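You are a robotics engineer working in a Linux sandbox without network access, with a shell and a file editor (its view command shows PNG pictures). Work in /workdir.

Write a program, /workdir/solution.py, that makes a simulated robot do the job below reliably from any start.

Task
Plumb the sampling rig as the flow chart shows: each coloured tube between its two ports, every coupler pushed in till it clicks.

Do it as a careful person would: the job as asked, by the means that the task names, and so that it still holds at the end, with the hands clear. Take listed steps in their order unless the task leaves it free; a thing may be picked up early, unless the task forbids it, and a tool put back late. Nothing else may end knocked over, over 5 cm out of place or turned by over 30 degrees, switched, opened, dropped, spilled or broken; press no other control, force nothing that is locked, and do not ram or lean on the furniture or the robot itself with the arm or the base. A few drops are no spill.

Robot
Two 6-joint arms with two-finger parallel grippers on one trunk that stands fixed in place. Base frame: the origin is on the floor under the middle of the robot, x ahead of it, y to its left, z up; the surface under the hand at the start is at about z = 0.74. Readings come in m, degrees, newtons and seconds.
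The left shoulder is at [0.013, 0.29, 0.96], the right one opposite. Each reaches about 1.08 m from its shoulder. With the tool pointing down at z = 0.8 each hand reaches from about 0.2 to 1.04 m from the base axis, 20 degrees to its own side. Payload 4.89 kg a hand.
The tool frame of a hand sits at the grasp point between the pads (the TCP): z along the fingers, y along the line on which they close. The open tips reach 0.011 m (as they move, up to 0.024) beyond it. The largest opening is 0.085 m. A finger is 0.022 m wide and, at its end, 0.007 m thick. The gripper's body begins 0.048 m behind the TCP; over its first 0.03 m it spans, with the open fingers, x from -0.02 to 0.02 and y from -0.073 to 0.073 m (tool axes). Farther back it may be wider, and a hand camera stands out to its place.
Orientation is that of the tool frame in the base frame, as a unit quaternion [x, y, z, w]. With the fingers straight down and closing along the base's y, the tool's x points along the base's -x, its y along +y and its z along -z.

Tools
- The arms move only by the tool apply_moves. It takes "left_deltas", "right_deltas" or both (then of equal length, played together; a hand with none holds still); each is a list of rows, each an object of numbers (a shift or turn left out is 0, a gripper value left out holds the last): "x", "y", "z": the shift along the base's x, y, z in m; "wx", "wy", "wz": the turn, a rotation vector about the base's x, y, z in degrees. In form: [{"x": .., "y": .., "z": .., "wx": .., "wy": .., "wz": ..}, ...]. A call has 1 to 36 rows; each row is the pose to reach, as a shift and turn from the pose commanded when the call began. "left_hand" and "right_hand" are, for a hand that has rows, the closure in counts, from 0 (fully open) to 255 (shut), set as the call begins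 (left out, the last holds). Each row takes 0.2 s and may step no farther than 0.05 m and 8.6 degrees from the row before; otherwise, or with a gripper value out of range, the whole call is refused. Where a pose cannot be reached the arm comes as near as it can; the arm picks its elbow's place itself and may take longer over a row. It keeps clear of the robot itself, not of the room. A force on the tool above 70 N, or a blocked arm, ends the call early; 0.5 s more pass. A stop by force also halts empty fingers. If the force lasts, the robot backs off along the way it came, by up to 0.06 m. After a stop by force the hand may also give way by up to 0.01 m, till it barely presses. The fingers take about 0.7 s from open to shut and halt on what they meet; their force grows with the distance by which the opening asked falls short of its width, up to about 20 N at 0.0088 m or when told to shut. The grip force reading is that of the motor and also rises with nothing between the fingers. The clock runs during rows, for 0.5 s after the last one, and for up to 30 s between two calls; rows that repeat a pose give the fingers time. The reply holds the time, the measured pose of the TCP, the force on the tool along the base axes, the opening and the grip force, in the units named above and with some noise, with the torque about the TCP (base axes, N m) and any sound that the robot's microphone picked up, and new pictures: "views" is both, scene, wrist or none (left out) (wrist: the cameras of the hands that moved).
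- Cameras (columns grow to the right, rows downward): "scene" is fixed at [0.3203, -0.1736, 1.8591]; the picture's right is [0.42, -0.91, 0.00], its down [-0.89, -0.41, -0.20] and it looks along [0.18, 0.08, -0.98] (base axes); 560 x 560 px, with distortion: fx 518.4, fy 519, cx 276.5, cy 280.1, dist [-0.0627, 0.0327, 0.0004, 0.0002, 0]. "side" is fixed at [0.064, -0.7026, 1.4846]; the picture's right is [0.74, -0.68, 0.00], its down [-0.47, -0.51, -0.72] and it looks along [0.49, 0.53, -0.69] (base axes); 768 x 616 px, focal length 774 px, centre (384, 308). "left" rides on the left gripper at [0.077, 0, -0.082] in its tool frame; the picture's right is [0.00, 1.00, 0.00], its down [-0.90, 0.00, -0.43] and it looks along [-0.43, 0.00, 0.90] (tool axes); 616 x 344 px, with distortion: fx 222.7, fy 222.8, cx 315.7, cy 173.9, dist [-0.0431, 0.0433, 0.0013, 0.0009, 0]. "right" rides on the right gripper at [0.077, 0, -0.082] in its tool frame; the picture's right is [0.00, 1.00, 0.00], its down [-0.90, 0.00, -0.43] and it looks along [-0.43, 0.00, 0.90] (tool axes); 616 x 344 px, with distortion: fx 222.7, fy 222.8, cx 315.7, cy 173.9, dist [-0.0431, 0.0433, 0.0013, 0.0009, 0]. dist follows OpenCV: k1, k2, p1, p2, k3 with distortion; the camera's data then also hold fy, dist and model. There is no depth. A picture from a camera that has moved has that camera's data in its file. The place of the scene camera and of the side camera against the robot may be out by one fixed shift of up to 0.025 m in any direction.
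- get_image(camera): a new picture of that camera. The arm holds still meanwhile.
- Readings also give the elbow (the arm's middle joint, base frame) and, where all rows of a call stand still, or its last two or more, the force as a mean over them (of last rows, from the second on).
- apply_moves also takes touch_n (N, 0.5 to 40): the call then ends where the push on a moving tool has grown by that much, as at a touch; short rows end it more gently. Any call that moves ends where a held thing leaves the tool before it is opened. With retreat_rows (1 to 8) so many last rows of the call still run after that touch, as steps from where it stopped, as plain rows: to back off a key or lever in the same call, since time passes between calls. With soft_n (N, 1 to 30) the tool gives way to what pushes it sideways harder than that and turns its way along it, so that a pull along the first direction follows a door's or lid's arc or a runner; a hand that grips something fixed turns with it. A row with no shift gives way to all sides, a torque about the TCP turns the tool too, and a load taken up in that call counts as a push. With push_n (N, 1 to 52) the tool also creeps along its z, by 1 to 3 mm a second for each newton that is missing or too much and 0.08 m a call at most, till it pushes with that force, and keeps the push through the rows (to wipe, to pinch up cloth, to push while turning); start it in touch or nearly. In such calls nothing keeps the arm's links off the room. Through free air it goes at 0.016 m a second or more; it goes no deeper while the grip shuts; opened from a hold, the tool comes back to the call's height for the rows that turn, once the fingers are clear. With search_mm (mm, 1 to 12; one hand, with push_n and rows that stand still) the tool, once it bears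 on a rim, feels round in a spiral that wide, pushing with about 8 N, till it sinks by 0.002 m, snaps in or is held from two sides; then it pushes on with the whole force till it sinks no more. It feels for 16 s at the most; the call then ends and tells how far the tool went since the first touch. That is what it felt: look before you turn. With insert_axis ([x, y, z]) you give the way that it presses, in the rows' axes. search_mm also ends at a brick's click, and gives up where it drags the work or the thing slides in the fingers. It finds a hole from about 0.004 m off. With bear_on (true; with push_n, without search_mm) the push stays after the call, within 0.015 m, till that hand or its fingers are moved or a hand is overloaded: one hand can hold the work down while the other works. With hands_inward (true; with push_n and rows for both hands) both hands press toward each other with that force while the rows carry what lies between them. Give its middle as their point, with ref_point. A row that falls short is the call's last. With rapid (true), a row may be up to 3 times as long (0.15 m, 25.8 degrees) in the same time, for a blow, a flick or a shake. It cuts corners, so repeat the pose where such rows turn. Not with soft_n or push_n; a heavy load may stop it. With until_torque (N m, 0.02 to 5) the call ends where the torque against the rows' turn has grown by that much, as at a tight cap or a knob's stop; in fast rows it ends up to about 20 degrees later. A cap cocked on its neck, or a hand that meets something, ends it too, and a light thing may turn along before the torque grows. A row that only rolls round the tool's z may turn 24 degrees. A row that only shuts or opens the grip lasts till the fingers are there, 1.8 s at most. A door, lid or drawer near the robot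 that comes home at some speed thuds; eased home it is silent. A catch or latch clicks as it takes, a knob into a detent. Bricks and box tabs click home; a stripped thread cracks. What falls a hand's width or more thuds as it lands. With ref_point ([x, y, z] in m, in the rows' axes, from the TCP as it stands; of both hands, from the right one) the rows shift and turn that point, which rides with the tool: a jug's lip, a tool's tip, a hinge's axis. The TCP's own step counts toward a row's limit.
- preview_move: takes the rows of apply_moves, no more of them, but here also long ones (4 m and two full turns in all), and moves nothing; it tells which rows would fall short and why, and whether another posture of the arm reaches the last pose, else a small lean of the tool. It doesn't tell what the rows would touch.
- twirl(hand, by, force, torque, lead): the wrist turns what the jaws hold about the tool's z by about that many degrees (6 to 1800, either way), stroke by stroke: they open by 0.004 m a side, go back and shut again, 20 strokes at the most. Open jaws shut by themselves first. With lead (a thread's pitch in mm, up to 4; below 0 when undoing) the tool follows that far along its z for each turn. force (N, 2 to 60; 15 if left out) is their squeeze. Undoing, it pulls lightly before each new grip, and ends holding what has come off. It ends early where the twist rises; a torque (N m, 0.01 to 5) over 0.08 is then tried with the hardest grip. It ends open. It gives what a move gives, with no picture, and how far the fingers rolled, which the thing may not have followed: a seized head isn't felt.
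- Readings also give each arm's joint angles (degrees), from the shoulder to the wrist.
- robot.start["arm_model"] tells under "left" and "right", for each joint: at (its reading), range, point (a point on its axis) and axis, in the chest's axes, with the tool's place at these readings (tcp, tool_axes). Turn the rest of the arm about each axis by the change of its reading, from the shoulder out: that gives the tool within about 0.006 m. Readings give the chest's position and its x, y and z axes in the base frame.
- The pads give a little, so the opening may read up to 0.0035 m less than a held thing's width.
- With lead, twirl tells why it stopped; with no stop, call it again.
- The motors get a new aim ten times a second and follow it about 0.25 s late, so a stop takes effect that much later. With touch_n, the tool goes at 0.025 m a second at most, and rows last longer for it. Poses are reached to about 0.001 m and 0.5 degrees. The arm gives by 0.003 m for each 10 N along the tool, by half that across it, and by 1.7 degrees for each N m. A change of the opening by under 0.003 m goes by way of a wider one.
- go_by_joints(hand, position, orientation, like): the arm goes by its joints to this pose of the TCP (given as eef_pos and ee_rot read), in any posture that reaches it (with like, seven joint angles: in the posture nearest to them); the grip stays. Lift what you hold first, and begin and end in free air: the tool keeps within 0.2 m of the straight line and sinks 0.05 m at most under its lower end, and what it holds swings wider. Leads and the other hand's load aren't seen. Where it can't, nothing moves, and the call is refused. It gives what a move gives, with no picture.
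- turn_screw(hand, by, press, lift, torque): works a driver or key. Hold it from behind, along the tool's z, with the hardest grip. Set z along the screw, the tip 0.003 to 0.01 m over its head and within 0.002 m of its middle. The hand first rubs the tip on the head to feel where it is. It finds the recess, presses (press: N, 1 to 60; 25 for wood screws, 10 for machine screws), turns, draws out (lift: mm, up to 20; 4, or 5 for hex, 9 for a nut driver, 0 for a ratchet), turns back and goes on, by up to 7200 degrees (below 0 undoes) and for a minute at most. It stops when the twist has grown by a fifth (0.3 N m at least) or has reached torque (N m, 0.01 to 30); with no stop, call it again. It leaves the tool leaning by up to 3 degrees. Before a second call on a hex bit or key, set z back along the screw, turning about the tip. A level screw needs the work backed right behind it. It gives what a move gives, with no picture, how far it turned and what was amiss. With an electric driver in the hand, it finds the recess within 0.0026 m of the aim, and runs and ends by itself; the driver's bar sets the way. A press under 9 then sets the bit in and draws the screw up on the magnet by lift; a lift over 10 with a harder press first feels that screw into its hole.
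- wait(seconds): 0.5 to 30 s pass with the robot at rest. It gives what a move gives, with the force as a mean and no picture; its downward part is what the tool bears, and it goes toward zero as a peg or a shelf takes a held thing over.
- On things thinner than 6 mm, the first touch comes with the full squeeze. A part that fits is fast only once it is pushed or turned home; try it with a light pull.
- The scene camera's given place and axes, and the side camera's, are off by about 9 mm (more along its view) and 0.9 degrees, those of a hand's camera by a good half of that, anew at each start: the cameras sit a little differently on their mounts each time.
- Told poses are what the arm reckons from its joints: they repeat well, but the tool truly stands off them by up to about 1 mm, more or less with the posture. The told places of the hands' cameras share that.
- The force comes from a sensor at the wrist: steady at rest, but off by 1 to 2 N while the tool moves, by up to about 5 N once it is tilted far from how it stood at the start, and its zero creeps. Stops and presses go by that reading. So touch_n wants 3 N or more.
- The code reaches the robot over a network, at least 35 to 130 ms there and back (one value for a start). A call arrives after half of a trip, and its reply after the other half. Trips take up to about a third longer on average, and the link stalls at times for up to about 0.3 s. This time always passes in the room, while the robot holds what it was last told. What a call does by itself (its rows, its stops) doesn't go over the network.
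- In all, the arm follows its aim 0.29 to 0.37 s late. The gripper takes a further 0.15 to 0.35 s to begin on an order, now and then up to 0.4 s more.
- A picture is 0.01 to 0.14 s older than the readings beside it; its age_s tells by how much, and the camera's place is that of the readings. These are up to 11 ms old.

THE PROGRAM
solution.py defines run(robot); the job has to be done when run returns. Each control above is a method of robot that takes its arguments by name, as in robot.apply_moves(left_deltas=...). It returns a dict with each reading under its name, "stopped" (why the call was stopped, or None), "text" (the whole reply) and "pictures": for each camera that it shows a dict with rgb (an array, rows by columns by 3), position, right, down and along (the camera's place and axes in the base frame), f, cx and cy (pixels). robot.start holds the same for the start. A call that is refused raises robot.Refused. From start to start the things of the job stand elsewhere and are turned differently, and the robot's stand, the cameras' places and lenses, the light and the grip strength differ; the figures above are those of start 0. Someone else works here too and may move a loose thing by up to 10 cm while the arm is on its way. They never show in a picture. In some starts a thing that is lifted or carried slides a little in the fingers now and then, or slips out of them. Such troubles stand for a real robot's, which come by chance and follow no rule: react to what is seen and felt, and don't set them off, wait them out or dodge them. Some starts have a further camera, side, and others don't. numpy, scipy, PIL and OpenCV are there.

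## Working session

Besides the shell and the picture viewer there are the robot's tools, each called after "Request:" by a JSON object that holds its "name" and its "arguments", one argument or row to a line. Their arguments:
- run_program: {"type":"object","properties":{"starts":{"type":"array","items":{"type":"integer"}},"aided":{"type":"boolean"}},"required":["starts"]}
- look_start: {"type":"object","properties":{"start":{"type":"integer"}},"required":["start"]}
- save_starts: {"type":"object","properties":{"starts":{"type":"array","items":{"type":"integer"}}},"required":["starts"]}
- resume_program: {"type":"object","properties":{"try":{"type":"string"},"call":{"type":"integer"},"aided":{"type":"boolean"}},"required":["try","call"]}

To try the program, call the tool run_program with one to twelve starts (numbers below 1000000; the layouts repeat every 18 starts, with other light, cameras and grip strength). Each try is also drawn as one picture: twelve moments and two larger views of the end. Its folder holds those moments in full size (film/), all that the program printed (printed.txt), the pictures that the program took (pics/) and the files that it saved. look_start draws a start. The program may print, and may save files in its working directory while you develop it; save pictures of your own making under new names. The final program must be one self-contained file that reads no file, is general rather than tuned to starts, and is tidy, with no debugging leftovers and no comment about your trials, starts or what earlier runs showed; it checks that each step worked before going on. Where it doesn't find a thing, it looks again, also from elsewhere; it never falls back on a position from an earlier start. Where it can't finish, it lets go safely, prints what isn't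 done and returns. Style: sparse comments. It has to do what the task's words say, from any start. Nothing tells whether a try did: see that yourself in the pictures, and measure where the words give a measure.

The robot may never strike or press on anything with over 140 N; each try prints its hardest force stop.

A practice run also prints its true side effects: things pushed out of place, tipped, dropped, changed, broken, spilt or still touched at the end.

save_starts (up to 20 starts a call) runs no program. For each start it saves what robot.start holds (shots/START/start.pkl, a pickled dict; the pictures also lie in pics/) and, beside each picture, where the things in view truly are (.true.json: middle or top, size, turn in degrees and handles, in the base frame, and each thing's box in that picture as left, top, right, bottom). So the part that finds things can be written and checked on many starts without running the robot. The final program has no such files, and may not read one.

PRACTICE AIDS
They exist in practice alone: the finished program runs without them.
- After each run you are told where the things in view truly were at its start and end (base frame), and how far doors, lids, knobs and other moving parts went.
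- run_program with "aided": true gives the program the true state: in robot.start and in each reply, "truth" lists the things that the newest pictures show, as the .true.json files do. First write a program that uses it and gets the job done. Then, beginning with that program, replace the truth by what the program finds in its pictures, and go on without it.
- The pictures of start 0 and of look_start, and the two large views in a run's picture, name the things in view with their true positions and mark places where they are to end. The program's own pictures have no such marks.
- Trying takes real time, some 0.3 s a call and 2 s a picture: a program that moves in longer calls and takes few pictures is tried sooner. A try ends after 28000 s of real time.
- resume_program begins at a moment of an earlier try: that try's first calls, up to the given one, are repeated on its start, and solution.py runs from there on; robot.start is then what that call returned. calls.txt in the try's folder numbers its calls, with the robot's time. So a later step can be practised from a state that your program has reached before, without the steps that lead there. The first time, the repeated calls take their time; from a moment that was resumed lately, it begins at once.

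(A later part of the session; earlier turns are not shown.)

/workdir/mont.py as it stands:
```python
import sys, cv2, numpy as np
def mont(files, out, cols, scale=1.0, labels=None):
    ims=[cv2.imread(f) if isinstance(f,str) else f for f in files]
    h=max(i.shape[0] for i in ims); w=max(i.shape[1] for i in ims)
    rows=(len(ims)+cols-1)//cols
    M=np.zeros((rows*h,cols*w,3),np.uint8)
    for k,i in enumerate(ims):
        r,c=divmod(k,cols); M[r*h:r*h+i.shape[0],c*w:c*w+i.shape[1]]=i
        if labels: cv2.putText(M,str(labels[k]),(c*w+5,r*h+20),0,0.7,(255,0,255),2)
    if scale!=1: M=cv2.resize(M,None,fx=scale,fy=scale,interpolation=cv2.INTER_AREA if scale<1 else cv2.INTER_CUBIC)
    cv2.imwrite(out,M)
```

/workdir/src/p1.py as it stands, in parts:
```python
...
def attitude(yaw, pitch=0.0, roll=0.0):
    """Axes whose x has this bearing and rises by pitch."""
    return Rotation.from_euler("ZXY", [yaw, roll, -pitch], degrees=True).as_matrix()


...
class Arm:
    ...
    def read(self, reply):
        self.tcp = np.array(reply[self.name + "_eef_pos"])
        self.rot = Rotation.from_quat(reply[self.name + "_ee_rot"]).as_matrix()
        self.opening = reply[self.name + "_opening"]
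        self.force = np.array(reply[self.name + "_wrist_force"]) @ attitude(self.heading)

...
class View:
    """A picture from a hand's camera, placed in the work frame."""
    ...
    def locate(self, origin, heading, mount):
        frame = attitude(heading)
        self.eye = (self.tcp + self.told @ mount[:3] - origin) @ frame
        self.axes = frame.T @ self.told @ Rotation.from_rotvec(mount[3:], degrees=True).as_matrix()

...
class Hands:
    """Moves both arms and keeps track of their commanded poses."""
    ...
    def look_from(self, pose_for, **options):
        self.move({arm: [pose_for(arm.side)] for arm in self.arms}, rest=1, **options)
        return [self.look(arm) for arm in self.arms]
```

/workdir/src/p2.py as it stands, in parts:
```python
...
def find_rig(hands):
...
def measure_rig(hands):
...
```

Request:
{"name": "run_program", "arguments": {
  "starts": [1,3,4,7,8,10,11,12,13,16,17,2],
  "aided": true
}}

```text
start 1: the program ran to its end; ended at 16 s after 21 calls; force stops 0; side effects: none; picture: runs/005_start1/film.png
truly, at the start (base frame, m): blue tube middle [0.441, 0.319, 0.743]; blue tube coupler middle [0.439, 0.482, 0.747], turned 8.0 degrees; blue tube coupler middle [0.456, 0.156, 0.747], turned 7.0 degrees; green tube middle [0.567, 0.359, 0.743]; green tube coupler middle [0.511, 0.512, 0.747], turned 26.0 degrees; green tube coupler middle [0.636, 0.211, 0.747], turned 26.0 degrees; yellow tube middle [0.579, -0.088, 0.743]; yellow tube coupler middle [0.512, 0.061, 0.747], turned 25.0 degrees; yellow tube coupler middle [0.633, -0.242, 0.747], turned 25.0 degrees; red tube middle [0.469, -0.18, 0.743]; red tube coupler middle [0.482, -0.017, 0.747], turned -3.0 degrees; red tube coupler middle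 [0.443, -0.341, 0.747], turned -3.0 degrees
truly, at the end (base frame, m): blue tube middle [0.441, 0.319, 0.743]; blue tube coupler middle [0.439, 0.482, 0.747], turned 8.0 degrees; blue tube coupler middle [0.456, 0.156, 0.747], turned 7.0 degrees; green tube middle [0.567, 0.359, 0.743]; green tube coupler middle [0.511, 0.512, 0.747], turned 26.0 degrees; green tube coupler middle [0.636, 0.211, 0.747], turned 26.0 degrees; yellow tube middle [0.579, -0.088, 0.743]; yellow tube coupler middle [0.512, 0.061, 0.747], turned 25.0 degrees; yellow tube coupler middle [0.633, -0.242, 0.747], turned 25.0 degrees; red tube middle [0.469, -0.18, 0.743]; red tube coupler middle [0.482, -0.017, 0.747], turned -3.0 degrees; red tube coupler middle [0.443, -0.341, 0.747], turned -3.0 degrees
True [0.67617715 0.1025724  0.74      ] -0.6700192430377285
cal left 12 0.08 0.24 [0.6751 0.1002 0.74   0.0761] [-1.03 -2.41  0.04  0.75 -4.1   0.31  4.27  0.33 -0.1   0.2 ]
cal right 13 0.04 0.39 [0.6741 0.1    0.7396 0.0451] [-2.06 -2.55 -0.37  0.72  2.19  2.13 -1.54 -0.51  0.68  0.04]
True
cpu 1.111526935

start 3: the program ran to its end; ended at 16 s after 21 calls; force stops 0; side effects: none; picture: runs/005_start3/film.png
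truly, at the start (base frame, m): blue tube middle [0.564, 0.252, 0.743]; blue tube coupler middle [0.534, 0.413, 0.747], turned 18.0 degrees; blue tube coupler middle [0.606, 0.095, 0.747], turned 16.0 degrees; green tube middle [0.556, 0.141, 0.745]; green tube coupler middle [0.588, 0.301, 0.747], turned -99.0 degrees; green tube coupler middle [0.543, -0.021, 0.747], turned 8.0 degrees; yellow tube middle [0.621, -0.343, 0.743]; yellow tube coupler middle [0.596, -0.182, 0.747], turned 10.0 degrees; yellow tube coupler middle [0.628, -0.506, 0.747], turned 4.0 degrees; red tube middle [0.595, -0.394, 0.745]; red tube coupler middle [0.657, -0.243, 0.747], turned -114.0 degrees; red tube coupler middle [0.526, -0.542, 0.747], turned -12.0 degrees; flow chart middle [0.936, -0.172, 0.873], turned -98.0 degrees
truly, at the end (base frame, m): blue tube middle [0.564, 0.252, 0.743]; blue tube coupler middle [0.534, 0.413, 0.747], turned 18.0 degrees; blue tube coupler middle [0.606, 0.095, 0.747], turned 16.0 degrees; green tube middle [0.556, 0.141, 0.745]; green tube coupler middle [0.588, 0.301, 0.747], turned -99.0 degrees; green tube coupler middle [0.543, -0.021, 0.747], turned 8.0 degrees; yellow tube middle [0.621, -0.343, 0.743]; yellow tube coupler middle [0.596, -0.182, 0.747], turned 10.0 degrees; yellow tube coupler middle [0.628, -0.506, 0.747], turned 4.0 degrees; red tube middle [0.595, -0.394, 0.745]; red tube coupler middle [0.657, -0.243, 0.747], turned -114.0 degrees; red tube coupler middle [0.526, -0.542, 0.747], turned -12.0 degrees
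True [ 0.67056466 -0.0492717   0.74      ] -0.4088129318154472
cal left 12 0.11 0.29 [ 0.6742 -0.0496  0.7401 -0.0124] [ 3.65 -0.31  0.07  0.4  -1.4   3.45  4.14  0.42 -0.23 -0.04]
cal right 12 0.04 0.27 [ 0.675  -0.0507  0.7398 -0.1132] [ 4.480e+00 -1.450e+00 -1.700e-01  3.000e-01 -2.220e+00  2.830e+00
 -1.024e+01  1.000e-02 -0.000e+00  2.000e-01]
True
cpu 1.062153711

start 4: the program ran to its end; ended at 16 s after 21 calls; force stops 0; side effects: none; picture: runs/005_start4/film.png
truly, at the start (base frame, m): blue tube middle [0.43, 0.318, 0.743]; blue tube coupler middle [0.377, 0.472, 0.747], turned 26.0 degrees; blue tube coupler middle [0.494, 0.168, 0.747], turned 25.0 degrees; green tube middle [0.512, 0.262, 0.743]; green tube coupler middle [0.479, 0.422, 0.747], turned 18.0 degrees; green tube coupler middle [0.557, 0.105, 0.747], turned 17.0 degrees; yellow tube middle [0.387, -0.128, 0.743]; yellow tube coupler middle [0.357, 0.032, 0.747], turned 12.0 degrees; yellow tube coupler middle [0.404, -0.291, 0.747], turned 12.0 degrees; red tube middle [0.478, -0.258, 0.743]; red tube coupler middle [0.485, -0.095, 0.747], turned -2.0 degrees; red tube coupler middle [0.457, -0.42, 0.747], turned -1.0 degrees; flow chart middle [0.82, -0.008, 0.873], turned -86.0 degrees
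truly, at the end (base frame, m): blue tube middle [0.43, 0.318, 0.743]; blue tube coupler middle [0.377, 0.472, 0.747], turned 26.0 degrees; blue tube coupler middle [0.494, 0.168, 0.747], turned 25.0 degrees; green tube middle [0.512, 0.262, 0.743]; green tube coupler middle [0.479, 0.422, 0.747], turned 18.0 degrees; green tube coupler middle [0.557, 0.105, 0.747], turned 17.0 degrees; yellow tube middle [0.387, -0.128, 0.743]; yellow tube coupler middle [0.357, 0.032, 0.747], turned 12.0 degrees; yellow tube coupler middle [0.404, -0.291, 0.747], turned 12.0 degrees; red tube middle [0.478, -0.258, 0.743]; red tube coupler middle [0.485, -0.095, 0.747], turned -2.0 degrees; red tube coupler middle [0.457, -0.42, 0.747], turned -1.0 degrees
True [ 0.57413025 -0.00165345  0.74      ] -0.8467409983853713
cal left 12 0.06 0.1 [ 0.5744 -0.      0.7402 -0.0213] [ 0.28  1.62  0.18  0.83  0.86 -3.26 -4.13 -0.06 -0.18  0.53]
cal right 11 0.14 0.45 [ 5.743e-01 -4.000e-04  7.382e-01 -1.661e-01] [ 0.17  1.21 -1.76  0.68  2.85  3.41 -0.78  0.31 -0.21  0.22]
True
cpu 1.179563314

start 7: the program ran to its end; ended at 15 s after 21 calls; force stops 0; side effects: none; picture: runs/005_start7/film.png
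truly, at the start (base frame, m): blue tube middle [0.308, 0.155, 0.743]; blue tube coupler middle [0.335, 0.316, 0.747], turned -2.0 degrees; blue tube coupler middle [0.293, -0.008, 0.747], turned -4.0 degrees; green tube middle [0.478, 0.149, 0.743]; green tube coupler middle [0.455, 0.31, 0.747], turned 14.0 degrees; green tube coupler middle [0.514, -0.011, 0.747], turned 14.0 degrees; yellow tube middle [0.384, -0.2, 0.743]; yellow tube coupler middle [0.375, -0.037, 0.747], turned 4.0 degrees; yellow tube coupler middle [0.379, -0.363, 0.747], turned 4.0 degrees; red tube middle [0.43, -0.307, 0.743]; red tube coupler middle [0.481, -0.151, 0.747], turned -17.0 degrees; red tube coupler middle [0.367, -0.457, 0.747], turned -16.0 degrees; flow chart middle [0.847, 0.036, 0.873], turned -82.0 degrees; sealed tubing carton middle [0.925, 0.38, 0.77], turned -83.0 degrees
truly, at the end (base frame, m): blue tube middle [0.308, 0.155, 0.743]; blue tube coupler middle [0.335, 0.316, 0.747], turned -2.0 degrees; blue tube coupler middle [0.293, -0.008, 0.747], turned -4.0 degrees; green tube middle [0.478, 0.149, 0.743]; green tube coupler middle [0.455, 0.31, 0.747], turned 14.0 degrees; green tube coupler middle [0.514, -0.011, 0.747], turned 14.0 degrees; yellow tube middle [0.384, -0.2, 0.743]; yellow tube coupler middle [0.375, -0.037, 0.747], turned 4.0 degrees; yellow tube coupler middle [0.379, -0.363, 0.747], turned 4.0 degrees; red tube middle [0.43, -0.307, 0.743]; red tube coupler middle [0.481, -0.151, 0.747], turned -17.0 degrees; red tube coupler middle [0.367, -0.457, 0.747], turned -16.0 degrees
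True [ 0.52749423 -0.05476734  0.74      ] -0.021568129485871168
cal left 11 0.03 0.19 [ 0.525  -0.0503  0.7399  0.0828] [-2.49  4.42 -0.07  0.1   3.1  -1.77  2.47  0.25  0.36 -0.22]
cal right 11 0.04 0.3 [ 0.5243 -0.0503  0.7399  0.196 ] [-3.17  4.46 -0.09  0.22  3.   -1.09 -5.38 -0.05  0.03 -0.3 ]
True
cpu 1.017498283

start 8: the program ran to its end; ended at 15 s after 21 calls; force stops 0; side effects: none; picture: runs/005_start8/film.png
truly, at the start (base frame, m): blue tube middle [0.527, 0.15, 0.743]; blue tube coupler middle [0.535, 0.313, 0.747], turned 4.0 degrees; blue tube coupler middle [0.531, -0.013, 0.747], turned 3.0 degrees; green tube middle [0.356, 0.055, 0.743]; green tube coupler middle [0.368, 0.218, 0.747], turned 2.0 degrees; green tube coupler middle [0.358, -0.108, 0.747], turned 2.0 degrees; yellow tube middle [0.381, -0.196, 0.743]; yellow tube coupler middle [0.377, -0.033, 0.747], turned 3.0 degrees; yellow tube coupler middle [0.372, -0.359, 0.747], turned 3.0 degrees; red tube middle [0.474, -0.32, 0.743]; red tube coupler middle [0.523, -0.164, 0.747], turned -16.0 degrees; red tube coupler middle [0.412, -0.471, 0.747], turned -16.0 degrees
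truly, at the end (base frame, m): blue tube middle [0.527, 0.15, 0.743]; blue tube coupler middle [0.535, 0.313, 0.747], turned 4.0 degrees; blue tube coupler middle [0.531, -0.013, 0.747], turned 3.0 degrees; green tube middle [0.356, 0.055, 0.743]; green tube coupler middle [0.368, 0.218, 0.747], turned 2.0 degrees; green tube coupler middle [0.358, -0.108, 0.747], turned 2.0 degrees; yellow tube middle [0.381, -0.196, 0.743]; yellow tube coupler middle [0.377, -0.033, 0.747], turned 3.0 degrees; yellow tube coupler middle [0.372, -0.359, 0.747], turned 3.0 degrees; red tube middle [0.474, -0.32, 0.743]; red tube coupler middle [0.523, -0.164, 0.747], turned -16.0 degrees; red tube coupler middle [0.412, -0.471, 0.747], turned -16.0 degrees
True [ 0.62621908 -0.04935681  0.74      ] 0.5804231865062661
cal left 11 0.03 0.43 [ 0.6245 -0.0498  0.7399  0.0383] [-1.72 -0.48 -0.07 -0.54  2.39  0.9  -3.43 -0.07 -0.08 -0.17]
cal right 11 0.06 0.27 [ 0.6257 -0.0497  0.7397 -0.2947] [ -0.51  -0.38  -0.27  -0.88  -1.46  -1.63 -11.74   0.17  -0.27  -0.43]
True
cpu 1.131089205

start 10: the program ran to its end; ended at 15 s after 21 calls; force stops 0; side effects: none; picture: runs/005_start10/film.png
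truly, at the start (base frame, m): blue tube middle [0.338, 0.27, 0.743]; blue tube coupler middle [0.338, 0.433, 0.747], turned 7.0 degrees; blue tube coupler middle [0.35, 0.107, 0.747], turned 6.0 degrees; green tube middle [0.481, 0.212, 0.743]; green tube coupler middle [0.475, 0.376, 0.747], turned 8.0 degrees; green tube coupler middle [0.501, 0.051, 0.747], turned 8.0 degrees; yellow tube middle [0.417, -0.251, 0.743]; yellow tube coupler middle [0.468, -0.097, 0.747], turned -16.0 degrees; yellow tube coupler middle [0.353, -0.402, 0.747], turned -16.0 degrees; red tube middle [0.389, -0.208, 0.745]; red tube coupler middle [0.34, -0.052, 0.747], turned 27.0 degrees; red tube coupler middle [0.443, -0.362, 0.747], turned -63.0 degrees; flow chart middle [0.764, -0.03, 0.873], turned -78.0 degrees; sealed tubing carton middle [0.925, 0.43, 0.77], turned -83.0 degrees
truly, at the end (base frame, m): blue tube middle [0.338, 0.27, 0.743]; blue tube coupler middle [0.338, 0.433, 0.747], turned 7.0 degrees; blue tube coupler middle [0.35, 0.107, 0.747], turned 6.0 degrees; green tube middle [0.481, 0.212, 0.743]; green tube coupler middle [0.475, 0.376, 0.747], turned 8.0 degrees; green tube coupler middle [0.501, 0.051, 0.747], turned 8.0 degrees; yellow tube middle [0.417, -0.251, 0.743]; yellow tube coupler middle [0.468, -0.097, 0.747], turned -16.0 degrees; yellow tube coupler middle [0.353, -0.402, 0.747], turned -16.0 degrees; red tube middle [0.389, -0.208, 0.745]; red tube coupler middle [0.34, -0.052, 0.747], turned 27.0 degrees; red tube coupler middle [0.443, -0.362, 0.747], turned -63.0 degrees
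True [0.52232405 0.00164335 0.74      ] -0.5912350231500341
cal left 12 0.04 0.36 [5.250e-01 4.000e-04 7.399e-01 1.930e-02] [ 2.65 -1.22 -0.11  0.61 -1.39  0.5   0.22 -0.03 -0.22 -0.45]
cal right 12 0.03 0.23 [ 0.5244 -0.      0.7396  0.0559] [ 2.1  -1.69 -0.43  0.65  5.68  3.47 -5.24 -0.49 -0.24  0.15]
True
cpu 1.179790142

start 11: the program ran to its end; ended at 15 s after 21 calls; force stops 0; side effects: none; picture: runs/005_start11/film.png
truly, at the start (base frame, m): blue tube middle [0.294, 0.193, 0.743]; blue tube coupler middle [0.298, 0.356, 0.747], turned 6.0 degrees; blue tube coupler middle [0.304, 0.03, 0.747], turned 5.0 degrees; green tube middle [0.456, 0.09, 0.743]; green tube coupler middle [0.441, 0.252, 0.747], turned 12.0 degrees; green tube coupler middle [0.485, -0.071, 0.747], turned 11.0 degrees; yellow tube middle [0.547, -0.126, 0.743]; yellow tube coupler middle [0.55, 0.037, 0.747], turned 0.0 degrees; yellow tube coupler middle [0.532, -0.288, 0.747], turned 0.0 degrees; red tube middle [0.336, -0.161, 0.743]; red tube coupler middle [0.35, 0.002, 0.747], turned -4.0 degrees; red tube coupler middle [0.308, -0.322, 0.747], turned -3.0 degrees
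truly, at the end (base frame, m): blue tube middle [0.294, 0.193, 0.743]; blue tube coupler middle [0.298, 0.356, 0.747], turned 6.0 degrees; blue tube coupler middle [0.304, 0.03, 0.747], turned 5.0 degrees; green tube middle [0.456, 0.09, 0.743]; green tube coupler middle [0.441, 0.252, 0.747], turned 12.0 degrees; green tube coupler middle [0.485, -0.071, 0.747], turned 11.0 degrees; yellow tube middle [0.547, -0.126, 0.743]; yellow tube coupler middle [0.55, 0.037, 0.747], turned 0.0 degrees; yellow tube coupler middle [0.532, -0.288, 0.747], turned 0.0 degrees; red tube middle [0.336, -0.161, 0.743]; red tube coupler middle [0.35, 0.002, 0.747], turned -4.0 degrees; red tube coupler middle [0.308, -0.322, 0.747], turned -3.0 degrees
True [0.57632158 0.00409001 0.74      ] 0.1471152299723144
cal left 11 0.12 0.3 [ 5.753e-01 -4.000e-04  7.399e-01  7.100e-03] [-1.02 -4.49 -0.12 -0.14 -5.5  -0.4  -5.35 -0.35 -0.26  0.06]
cal right 12 0.13 0.33 [ 0.5754  0.0008  0.7406 -0.3099] [-0.87 -3.3   0.63 -0.46  1.68 -0.85 -1.06  0.11 -0.42  0.09]
True
cpu 1.074253271

start 12: the program ran to its end; ended at 16 s after 21 calls; force stops 0; side effects: none; picture: runs/005_start12/film.png
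truly, at the start (base frame, m): blue tube middle [0.476, 0.356, 0.745]; blue tube coupler middle [0.459, 0.51, 0.747], turned 2.0 degrees; blue tube coupler middle [0.571, 0.235, 0.747], turned -35.0 degrees; green tube middle [0.496, 0.29, 0.743]; green tube coupler middle [0.538, 0.447, 0.747], turned -7.0 degrees; green tube coupler middle [0.473, 0.129, 0.747], turned -3.0 degrees; yellow tube middle [0.537, -0.189, 0.743]; yellow tube coupler middle [0.566, -0.029, 0.747], turned -9.0 degrees; yellow tube coupler middle [0.495, -0.347, 0.747], turned -9.0 degrees; red tube middle [0.432, -0.154, 0.743]; red tube coupler middle [0.421, 0.009, 0.747], turned 5.0 degrees; red tube coupler middle [0.429, -0.317, 0.747], turned 6.0 degrees
truly, at the end (base frame, m): blue tube middle [0.476, 0.356, 0.745]; blue tube coupler middle [0.459, 0.51, 0.747], turned 2.0 degrees; blue tube coupler middle [0.571, 0.235, 0.747], turned -35.0 degrees; green tube middle [0.496, 0.29, 0.743]; green tube coupler middle [0.538, 0.447, 0.747], turned -7.0 degrees; green tube coupler middle [0.473, 0.129, 0.747], turned -3.0 degrees; yellow tube middle [0.537, -0.189, 0.743]; yellow tube coupler middle [0.566, -0.029, 0.747], turned -9.0 degrees; yellow tube coupler middle [0.495, -0.347, 0.747], turned -9.0 degrees; red tube middle [0.432, -0.154, 0.743]; red tube coupler middle [0.421, 0.009, 0.747], turned 5.0 degrees; red tube coupler middle [0.429, -0.317, 0.747], turned 6.0 degrees
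True [0.62855908 0.05143217 0.74      ] -0.17450080270111812
cal left 13 0.02 0.18 [0.6253 0.0501 0.7396 0.3207] [-3.3  -1.33 -0.39  0.5  -4.73 -2.34 -2.21  0.25 -0.12 -0.17]
cal right 13 0.04 0.27 [ 0.6256  0.0501  0.7395 -0.3946] [-2.92 -1.36 -0.49 -0.22  3.   -2.17 -9.21 -0.04  0.55 -0.47]
True
cpu 1.074022977

start 13: the program ran to its end; ended at 15 s after 21 calls; force stops 0; side effects: none; picture: runs/005_start13/film.png
truly, at the start (base frame, m): blue tube middle [0.406, 0.057, 0.743]; blue tube coupler middle [0.416, 0.219, 0.747], turned 4.0 degrees; blue tube coupler middle [0.409, -0.106, 0.747], turned 2.0 degrees; green tube middle [0.61, 0.147, 0.743]; green tube coupler middle [0.571, 0.305, 0.747], turned 20.0 degrees; green tube coupler middle [0.662, -0.008, 0.747], turned 20.0 degrees; yellow tube middle [0.639, -0.28, 0.743]; yellow tube coupler middle [0.575, -0.13, 0.747], turned 27.0 degrees; yellow tube coupler middle [0.691, -0.435, 0.747], turned 25.0 degrees; red tube middle [0.568, -0.359, 0.744]; red tube coupler middle [0.621, -0.205, 0.752], turned 33.0 degrees; red tube coupler middle [0.505, -0.51, 0.747], turned -12.0 degrees
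truly, at the end (base frame, m): blue tube middle [0.406, 0.057, 0.743]; blue tube coupler middle [0.416, 0.219, 0.747], turned 4.0 degrees; blue tube coupler middle [0.409, -0.106, 0.747], turned 2.0 degrees; green tube middle [0.61, 0.147, 0.743]; green tube coupler middle [0.571, 0.305, 0.747], turned 20.0 degrees; green tube coupler middle [0.662, -0.008, 0.747], turned 20.0 degrees; yellow tube middle [0.639, -0.28, 0.743]; yellow tube coupler middle [0.575, -0.13, 0.747], turned 27.0 degrees; yellow tube coupler middle [0.691, -0.435, 0.747], turned 25.0 degrees; red tube middle [0.568, -0.359, 0.744]; red tube coupler middle [0.621, -0.205, 0.752], turned 33.0 degrees; red tube coupler middle [0.505, -0.51, 0.747], turned -12.0 degrees
True [ 0.66744153 -0.05060257  0.74      ] -1.7448818992435235
cal left 12 0.1 0.26 [ 0.6753 -0.0488  0.7393  0.2692] [ 7.83  1.77 -0.69  2.01  2.29 -0.02 -1.05  0.22  0.34  0.78]
cal right 11 0.09 0.28 [ 0.6739 -0.0501  0.7395  0.0654] [ 6.41  0.48 -0.54  1.81  1.69  3.34  2.28 -0.76 -0.25  0.17]
True
cpu 1.076285212

start 16: the program ran to its end; ended at 15 s after 21 calls; force stops 0; side effects: none; picture: runs/005_start16/film.png
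truly, at the start (base frame, m): blue tube middle [0.481, 0.246, 0.743]; blue tube coupler middle [0.469, 0.409, 0.747], turned 11.0 degrees; blue tube coupler middle [0.506, 0.085, 0.747], turned 10.0 degrees; green tube middle [0.434, 0.164, 0.743]; green tube coupler middle [0.429, 0.327, 0.747], turned 8.0 degrees; green tube coupler middle [0.452, 0.002, 0.747], turned 8.0 degrees; yellow tube middle [0.569, -0.144, 0.743]; yellow tube coupler middle [0.515, 0.01, 0.747], turned 20.0 degrees; yellow tube coupler middle [0.61, -0.302, 0.747], turned 20.0 degrees; red tube middle [0.442, -0.245, 0.743]; red tube coupler middle [0.418, -0.083, 0.747], turned 10.0 degrees; red tube coupler middle [0.452, -0.408, 0.747], turned 10.0 degrees; flow chart middle [0.896, -0.153, 0.873], turned -97.0 degrees
truly, at the end (base frame, m): blue tube middle [0.481, 0.246, 0.743]; blue tube coupler middle [0.469, 0.409, 0.747], turned 11.0 degrees; blue tube coupler middle [0.506, 0.085, 0.747], turned 10.0 degrees; green tube middle [0.434, 0.164, 0.743]; green tube coupler middle [0.429, 0.327, 0.747], turned 8.0 degrees; green tube coupler middle [0.452, 0.002, 0.747], turned 8.0 degrees; yellow tube middle [0.569, -0.144, 0.743]; yellow tube coupler middle [0.515, 0.01, 0.747], turned 20.0 degrees; yellow tube coupler middle [0.61, -0.302, 0.747], turned 20.0 degrees; red tube middle [0.442, -0.245, 0.743]; red tube coupler middle [0.418, -0.083, 0.747], turned 10.0 degrees; red tube coupler middle [0.452, -0.408, 0.747], turned 10.0 degrees
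True [ 0.62626136 -0.05547034  0.74      ] 0.27165938510648857
cal left 13 0.03 0.16 [ 0.6251 -0.0501  0.7402  0.1665] [-1.2   5.39  0.22 -0.11 -1.26  0.13 -1.04 -0.03  0.09  0.16]
cal right 12 0.17 0.4 [ 0.6252 -0.0502  0.74   -0.0622] [-1.1   5.29 -0.01 -0.33  7.61 -3.84 -8.98 -0.35  0.18  0.16]
True
cpu 1.153457713

start 17: the program ran to its end; ended at 16 s after 21 calls; force stops 0; side effects: none; picture: runs/005_start17/film.png
truly, at the start (base frame, m): blue tube middle [0.39, 0.266, 0.743]; blue tube coupler middle [0.398, 0.429, 0.747], turned 5.0 degrees; blue tube coupler middle [0.395, 0.103, 0.747], turned 3.0 degrees; green tube middle [0.563, 0.23, 0.743]; green tube coupler middle [0.606, 0.387, 0.747], turned -9.0 degrees; green tube coupler middle [0.534, 0.069, 0.747], turned -9.0 degrees; yellow tube middle [0.462, -0.144, 0.743]; yellow tube coupler middle [0.494, 0.017, 0.747], turned 3.0 degrees; yellow tube coupler middle [0.448, -0.306, 0.747], turned 10.0 degrees; red tube middle [0.492, -0.118, 0.745]; red tube coupler middle [0.42, 0.026, 0.747], turned -57.0 degrees; red tube coupler middle [0.523, -0.276, 0.747], turned 16.0 degrees; flow chart middle [0.905, 0.022, 0.873], turned -86.0 degrees
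truly, at the end (base frame, m): blue tube middle [0.39, 0.266, 0.743]; blue tube coupler middle [0.398, 0.429, 0.747], turned 5.0 degrees; blue tube coupler middle [0.395, 0.103, 0.747], turned 3.0 degrees; green tube middle [0.563, 0.23, 0.743]; green tube coupler middle [0.606, 0.387, 0.747], turned -9.0 degrees; green tube coupler middle [0.534, 0.069, 0.747], turned -9.0 degrees; yellow tube middle [0.462, -0.144, 0.743]; yellow tube coupler middle [0.494, 0.017, 0.747], turned 3.0 degrees; yellow tube coupler middle [0.448, -0.306, 0.747], turned 10.0 degrees; red tube middle [0.492, -0.118, 0.745]; red tube coupler middle [0.42, 0.026, 0.747], turned -57.0 degrees; red tube coupler middle [0.523, -0.276, 0.747], turned 16.0 degrees
True [0.62814161 0.05260754 0.74      ] -0.9480791862645503
cal left 13 0.16 0.77 [ 0.6237  0.0505  0.7398 -0.1898] [-4.42 -2.13 -0.2   0.76 -4.88 -4.82  6.88  0.3   0.02  0.21]
cal right 11 0.16 0.54 [ 0.6261  0.0496  0.7399 -0.459 ] [-2.   -3.   -0.09  0.49 -0.89 -0.35  4.08 -0.14 -0.34 -0.18]
True
cpu 1.054498229

start 2: the program ran to its end; ended at 15 s after 21 calls; force stops 0; side effects: none; picture: runs/005_start2/film.png
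truly, at the start (base frame, m): blue tube middle [0.338, 0.236, 0.743]; blue tube coupler middle [0.357, 0.398, 0.747], turned 1.0 degrees; blue tube coupler middle [0.332, 0.073, 0.747], turned -1.0 degrees; green tube middle [0.518, 0.222, 0.743]; green tube coupler middle [0.526, 0.385, 0.747], turned 3.0 degrees; green tube coupler middle [0.523, 0.059, 0.747], turned 3.0 degrees; yellow tube middle [0.453, -0.161, 0.743]; yellow tube coupler middle [0.449, 0.003, 0.747], turned 0.0 degrees; yellow tube coupler middle [0.469, -0.323, 0.747], turned 19.0 degrees; red tube middle [0.393, -0.277, 0.743]; red tube coupler middle [0.332, -0.125, 0.747], turned 21.0 degrees; red tube coupler middle [0.443, -0.432, 0.747], turned 23.0 degrees
truly, at the end (base frame, m): blue tube middle [0.338, 0.236, 0.743]; blue tube coupler middle [0.357, 0.398, 0.747], turned 1.0 degrees; blue tube coupler middle [0.332, 0.073, 0.747], turned -1.0 degrees; green tube middle [0.518, 0.222, 0.743]; green tube coupler middle [0.526, 0.385, 0.747], turned 3.0 degrees; green tube coupler middle [0.523, 0.059, 0.747], turned 3.0 degrees; yellow tube middle [0.453, -0.161, 0.743]; yellow tube coupler middle [0.449, 0.003, 0.747], turned 0.0 degrees; yellow tube coupler middle [0.469, -0.323, 0.747], turned 19.0 degrees; red tube middle [0.393, -0.277, 0.743]; red tube coupler middle [0.332, -0.125, 0.747], turned 21.0 degrees; red tube coupler middle [0.443, -0.432, 0.747], turned 23.0 degrees
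True [ 0.57794382 -0.00377527  0.74      ] 0.3348735777959746
cal left 13 0.03 0.3 [ 5.749e-01 -1.000e-04  7.398e-01  2.100e-02] [-3.04  3.66 -0.22 -0.31  0.26 -2.6   3.37 -0.05 -0.06 -0.34]
cal right 11 0.04 0.18 [ 5.745e-01 -2.000e-04  7.406e-01  1.413e-01] [-3.45  3.57  0.62 -0.19  4.63 -4.69 -1.7  -0.18  0.11  0.47]
True
cpu 1.093318519
```

```bash
cd /workdir; for d in runs/*; do if grep -q "^cal" $d/printed.txt; then echo $d; cat $d/printed.txt; fi; done; df -h . | tail -1
```

```text
runs/005_start1
True [0.67617715 0.1025724  0.74      ] -0.6700192430377285
cal left 12 0.08 0.24 [0.6751 0.1002 0.74   0.0761] [-1.03 -2.41  0.04  0.75 -4.1   0.31  4.27  0.33 -0.1   0.2 ]
cal right 13 0.04 0.39 [0.6741 0.1    0.7396 0.0451] [-2.06 -2.55 -0.37  0.72  2.19  2.13 -1.54 -0.51  0.68  0.04]
True
cpu 1.111526935
runs/005_start10
True [0.52232405 0.00164335 0.74      ] -0.5912350231500341
cal left 12 0.04 0.36 [5.250e-01 4.000e-04 7.399e-01 1.930e-02] [ 2.65 -1.22 -0.11  0.61 -1.39  0.5   0.22 -0.03 -0.22 -0.45]
cal right 12 0.03 0.23 [ 0.5244 -0.      0.7396  0.0559] [ 2.1  -1.69 -0.43  0.65  5.68  3.47 -5.24 -0.49 -0.24  0.15]
True
cpu 1.179790142
runs/005_start11
True [0.57632158 0.00409001 0.74      ] 0.1471152299723144
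cal left 11 0.12 0.3 [ 5.753e-01 -4.000e-04  7.399e-01  7.100e-03] [-1.02 -4.49 -0.12 -0.14 -5.5  -0.4  -5.35 -0.35 -0.26  0.06]
cal right 12 0.13 0.33 [ 0.5754  0.0008  0.7406 -0.3099] [-0.87 -3.3   0.63 -0.46  1.68 -0.85 -1.06  0.11 -0.42  0.09]
True
cpu 1.074253271
runs/005_start12
True [0.62855908 0.05143217 0.74      ] -0.17450080270111812
cal left 13 0.02 0.18 [0.6253 0.0501 0.7396 0.3207] [-3.3  -1.33 -0.39  0.5  -4.73 -2.34 -2.21  0.25 -0.12 -0.17]
cal right 13 0.04 0.27 [ 0.6256  0.0501  0.7395 -0.3946] [-2.92 -1.36 -0.49 -0.22  3.   -2.17 -9.21 -0.04  0.55 -0.47]
True
cpu 1.074022977
runs/005_start13
True [ 0.66744153 -0.05060257  0.74      ] -1.7448818992435235
cal left 12 0.1 0.26 [ 0.6753 -0.0488  0.7393  0.2692] [ 7.83  1.77 -0.69  2.01  2.29 -0.02 -1.05  0.22  0.34  0.78]
cal right 11 0.09 0.28 [ 0.6739 -0.0501  0.7395  0.0654] [ 6.41  0.48 -0.54  1.81  1.69  3.34  2.28 -0.76 -0.25  0.17]
True
cpu 1.076285212
runs/005_start16
True [ 0.62626136 -0.05547034  0.74      ] 0.27165938510648857
cal left 13 0.03 0.16 [ 0.6251 -0.0501  0.7402  0.1665] [-1.2   5.39  0.22 -0.11 -1.26  0.13 -1.04 -0.03  0.09  0.16]
cal right 12 0.17 0.4 [ 0.6252 -0.0502  0.74   -0.0622] [-1.1   5.29 -0.01 -0.33  7.61 -3.84 -8.98 -0.35  0.18  0.16]
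True
cpu 1.153457713
runs/005_start17
True [0.62814161 0.05260754 0.74      ] -0.9480791862645503
cal left 13 0.16 0.77 [ 0.6237  0.0505  0.7398 -0.1898] [-4.42 -2.13 -0.2   0.76 -4.88 -4.82  6.88  0.3   0.02  0.21]
cal right 11 0.16 0.54 [ 0.6261  0.0496  0.7399 -0.459 ] [-2.   -3.   -0.09  0.49 -0.89 -0.35  4.08 -0.14 -0.34 -0.18]
True
cpu 1.054498229
runs/005_start2
True [ 0.57794382 -0.00377527  0.74      ] 0.3348735777959746
cal left 13 0.03 0.3 [ 5.749e-01 -1.000e-04  7.398e-01  2.100e-02] [-3.04  3.66 -0.22 -0.31  0.26 -2.6   3.37 -0.05 -0.06 -0.34]
cal right 11 0.04 0.18 [ 5.745e-01 -2.000e-04  7.406e-01  1.413e-01] [-3.45  3.57  0.62 -0.19  4.63 -4.69 -1.7  -0.18  0.11  0.47]
True
cpu 1.093318519
runs/005_start3
True [ 0.67056466 -0.0492717   0.74      ] -0.4088129318154472
cal left 12 0.11 0.29 [ 0.6742 -0.0496  0.7401 -0.0124] [ 3.65 -0.31  0.07  0.4  -1.4   3.45  4.14  0.42 -0.23 -0.04]
cal right 12 0.04 0.27 [ 0.675  -0.0507  0.7398 -0.1132] [ 4.480e+00 -1.450e+00 -1.700e-01  3.000e-01 -2.220e+00  2.830e+00
 -1.024e+01  1.000e-02 -0.000e+00  2.000e-01]
True
cpu 1.062153711
runs/005_start4
True [ 0.57413025 -0.00165345  0.74      ] -0.8467409983853713
cal left 12 0.06 0.1 [ 0.5744 -0.      0.7402 -0.0213] [ 0.28  1.62  0.18  0.83  0.86 -3.26 -4.13 -0.06 -0.18  0.53]
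cal right 11 0.14 0.45 [ 5.743e-01 -4.000e-04  7.382e-01 -1.661e-01] [ 0.17  1.21 -1.76  0.68  2.85  3.41 -0.78  0.31 -0.21  0.22]
True
cpu 1.179563314
runs/005_start7
True [ 0.52749423 -0.05476734  0.74      ] -0.021568129485871168
cal left 11 0.03 0.19 [ 0.525  -0.0503  0.7399  0.0828] [-2.49  4.42 -0.07  0.1   3.1  -1.77  2.47  0.25  0.36 -0.22]
cal right 11 0.04 0.3 [ 0.5243 -0.0503  0.7399  0.196 ] [-3.17  4.46 -0.09  0.22  3.   -1.09 -5.38 -0.05  0.03 -0.3 ]
True
cpu 1.017498283
runs/005_start8
True [ 0.62621908 -0.04935681  0.74      ] 0.5804231865062661
cal left 11 0.03 0.43 [ 0.6245 -0.0498  0.7399  0.0383] [-1.72 -0.48 -0.07 -0.54  2.39  0.9  -3.43 -0.07 -0.08 -0.17]
cal right 11 0.06 0.27 [ 0.6257 -0.0497  0.7397 -0.2947] [ -0.51  -0.38  -0.27  -0.88  -1.46  -1.63 -11.74   0.17  -0.27  -0.43]
True
cpu 1.131089205
/dev/vda        252G  1.8G   80G   3% /
```

```bash
cd /workdir; cat > dev/replay.py <<'E'
import sys; sys.path+=['.','dev']
import pickle, importlib.util, numpy as np, cv2
from mont import mont
def load(run):
    out=[]
    with open(run+'/log.pkl','rb') as f:
        while True:
            try: out.append(pickle.load(f))
            except Exception: return out
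def module(path):
    sp=importlib.util.spec_from_file_location('S',path); m=importlib.util.module_from_spec(sp); sp.loader.exec_module(m); return m
def parts(*files):
    import types
    m=types.ModuleType('S'); src=''.join(open(f).read() for f in files); open('/tmp/parts.py','w').write(src); exec(compile(src,'/tmp/parts.py','exec'),m.__dict__); return m
class End(Exception): pass
class Replay:
    class Refused(Exception): pass
    def __init__(s,run): s.L=load(run); s.start=s.L[0][2]; s.i=0
    def __getattr__(s,name):
        def f(**kw):
            s.i+=1
            if s.i>=len(s.L) or s.L[s.i][0]!=name: raise End(s.i)
            return s.L[s.i][2]
        return f
E
cat > dev/t2.py <<'E'
from replay import *
import glob
S=parts('src/p1.py','src/p2.py'); S.print=lambda *a:None
ims=[]
init=S.View.__init__
for mode in (0,1):
    def ini(self,arm,pic):
        init(self,arm,pic)
        if mode:
            if not hasattr(arm,'m0'): arm.m0=arm.mount[:3].copy()
            self.tcp=np.array(pic['position'])-self.told@arm.m0; self.locate(arm.origin,arm.heading,arm.mount)
    S.View.__init__=ini
    E=[]
    for run in sorted(glob.glob('runs/005_*')):
        h=S.Hands(Replay(run)); S.find_rig(h); S.measure_rig(h)
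        for a in h.arms:
            o=a.origin+S.attitude(a.heading)@[0,a.side*0.15,0]-[0.025,a.side*0.15,0.74]
            E.append(np.r_[(o-np.round(o/0.05)*0.05)*1000,a.heading])
        if mode==0 and run.split('start')[1] in ('1','8','13','17'):
            for v in h.look_from(lambda s:np.zeros(6)+h.arms[0].aim)+h.look_from(lambda s:np.zeros(6)+h.arms[0].aim):
                if v.arm.side<0:
                    c=v.colour; m=np.dstack([c['blue'],c['green']+c['yellow'],c['red']+c['yellow']]).clip(0,1)*215+40*(1-v.clear[...,None])
                    ims+=[v.rgb[::-1,::-1,::-1].copy()]+([m[::-1,::-1].astype(np.uint8)] if len(ims)%3 else [])
    E=np.array(E); print(mode,E.mean(0).round(2),E.std(0).round(2),abs(E).max(0).round(2))
mont(ims,'v/a.png',3)
E
python3 dev/t2.py
```

```text
0 [-0.38  0.03 -0.18 -0.02] [0.33 0.41 0.45 0.19] [1.13 1.16 1.76 0.46]
1 [-0.4   0.03  0.13 -0.03] [0.79 0.9  0.75 0.17] [2.04 1.67 1.54 0.42]
```

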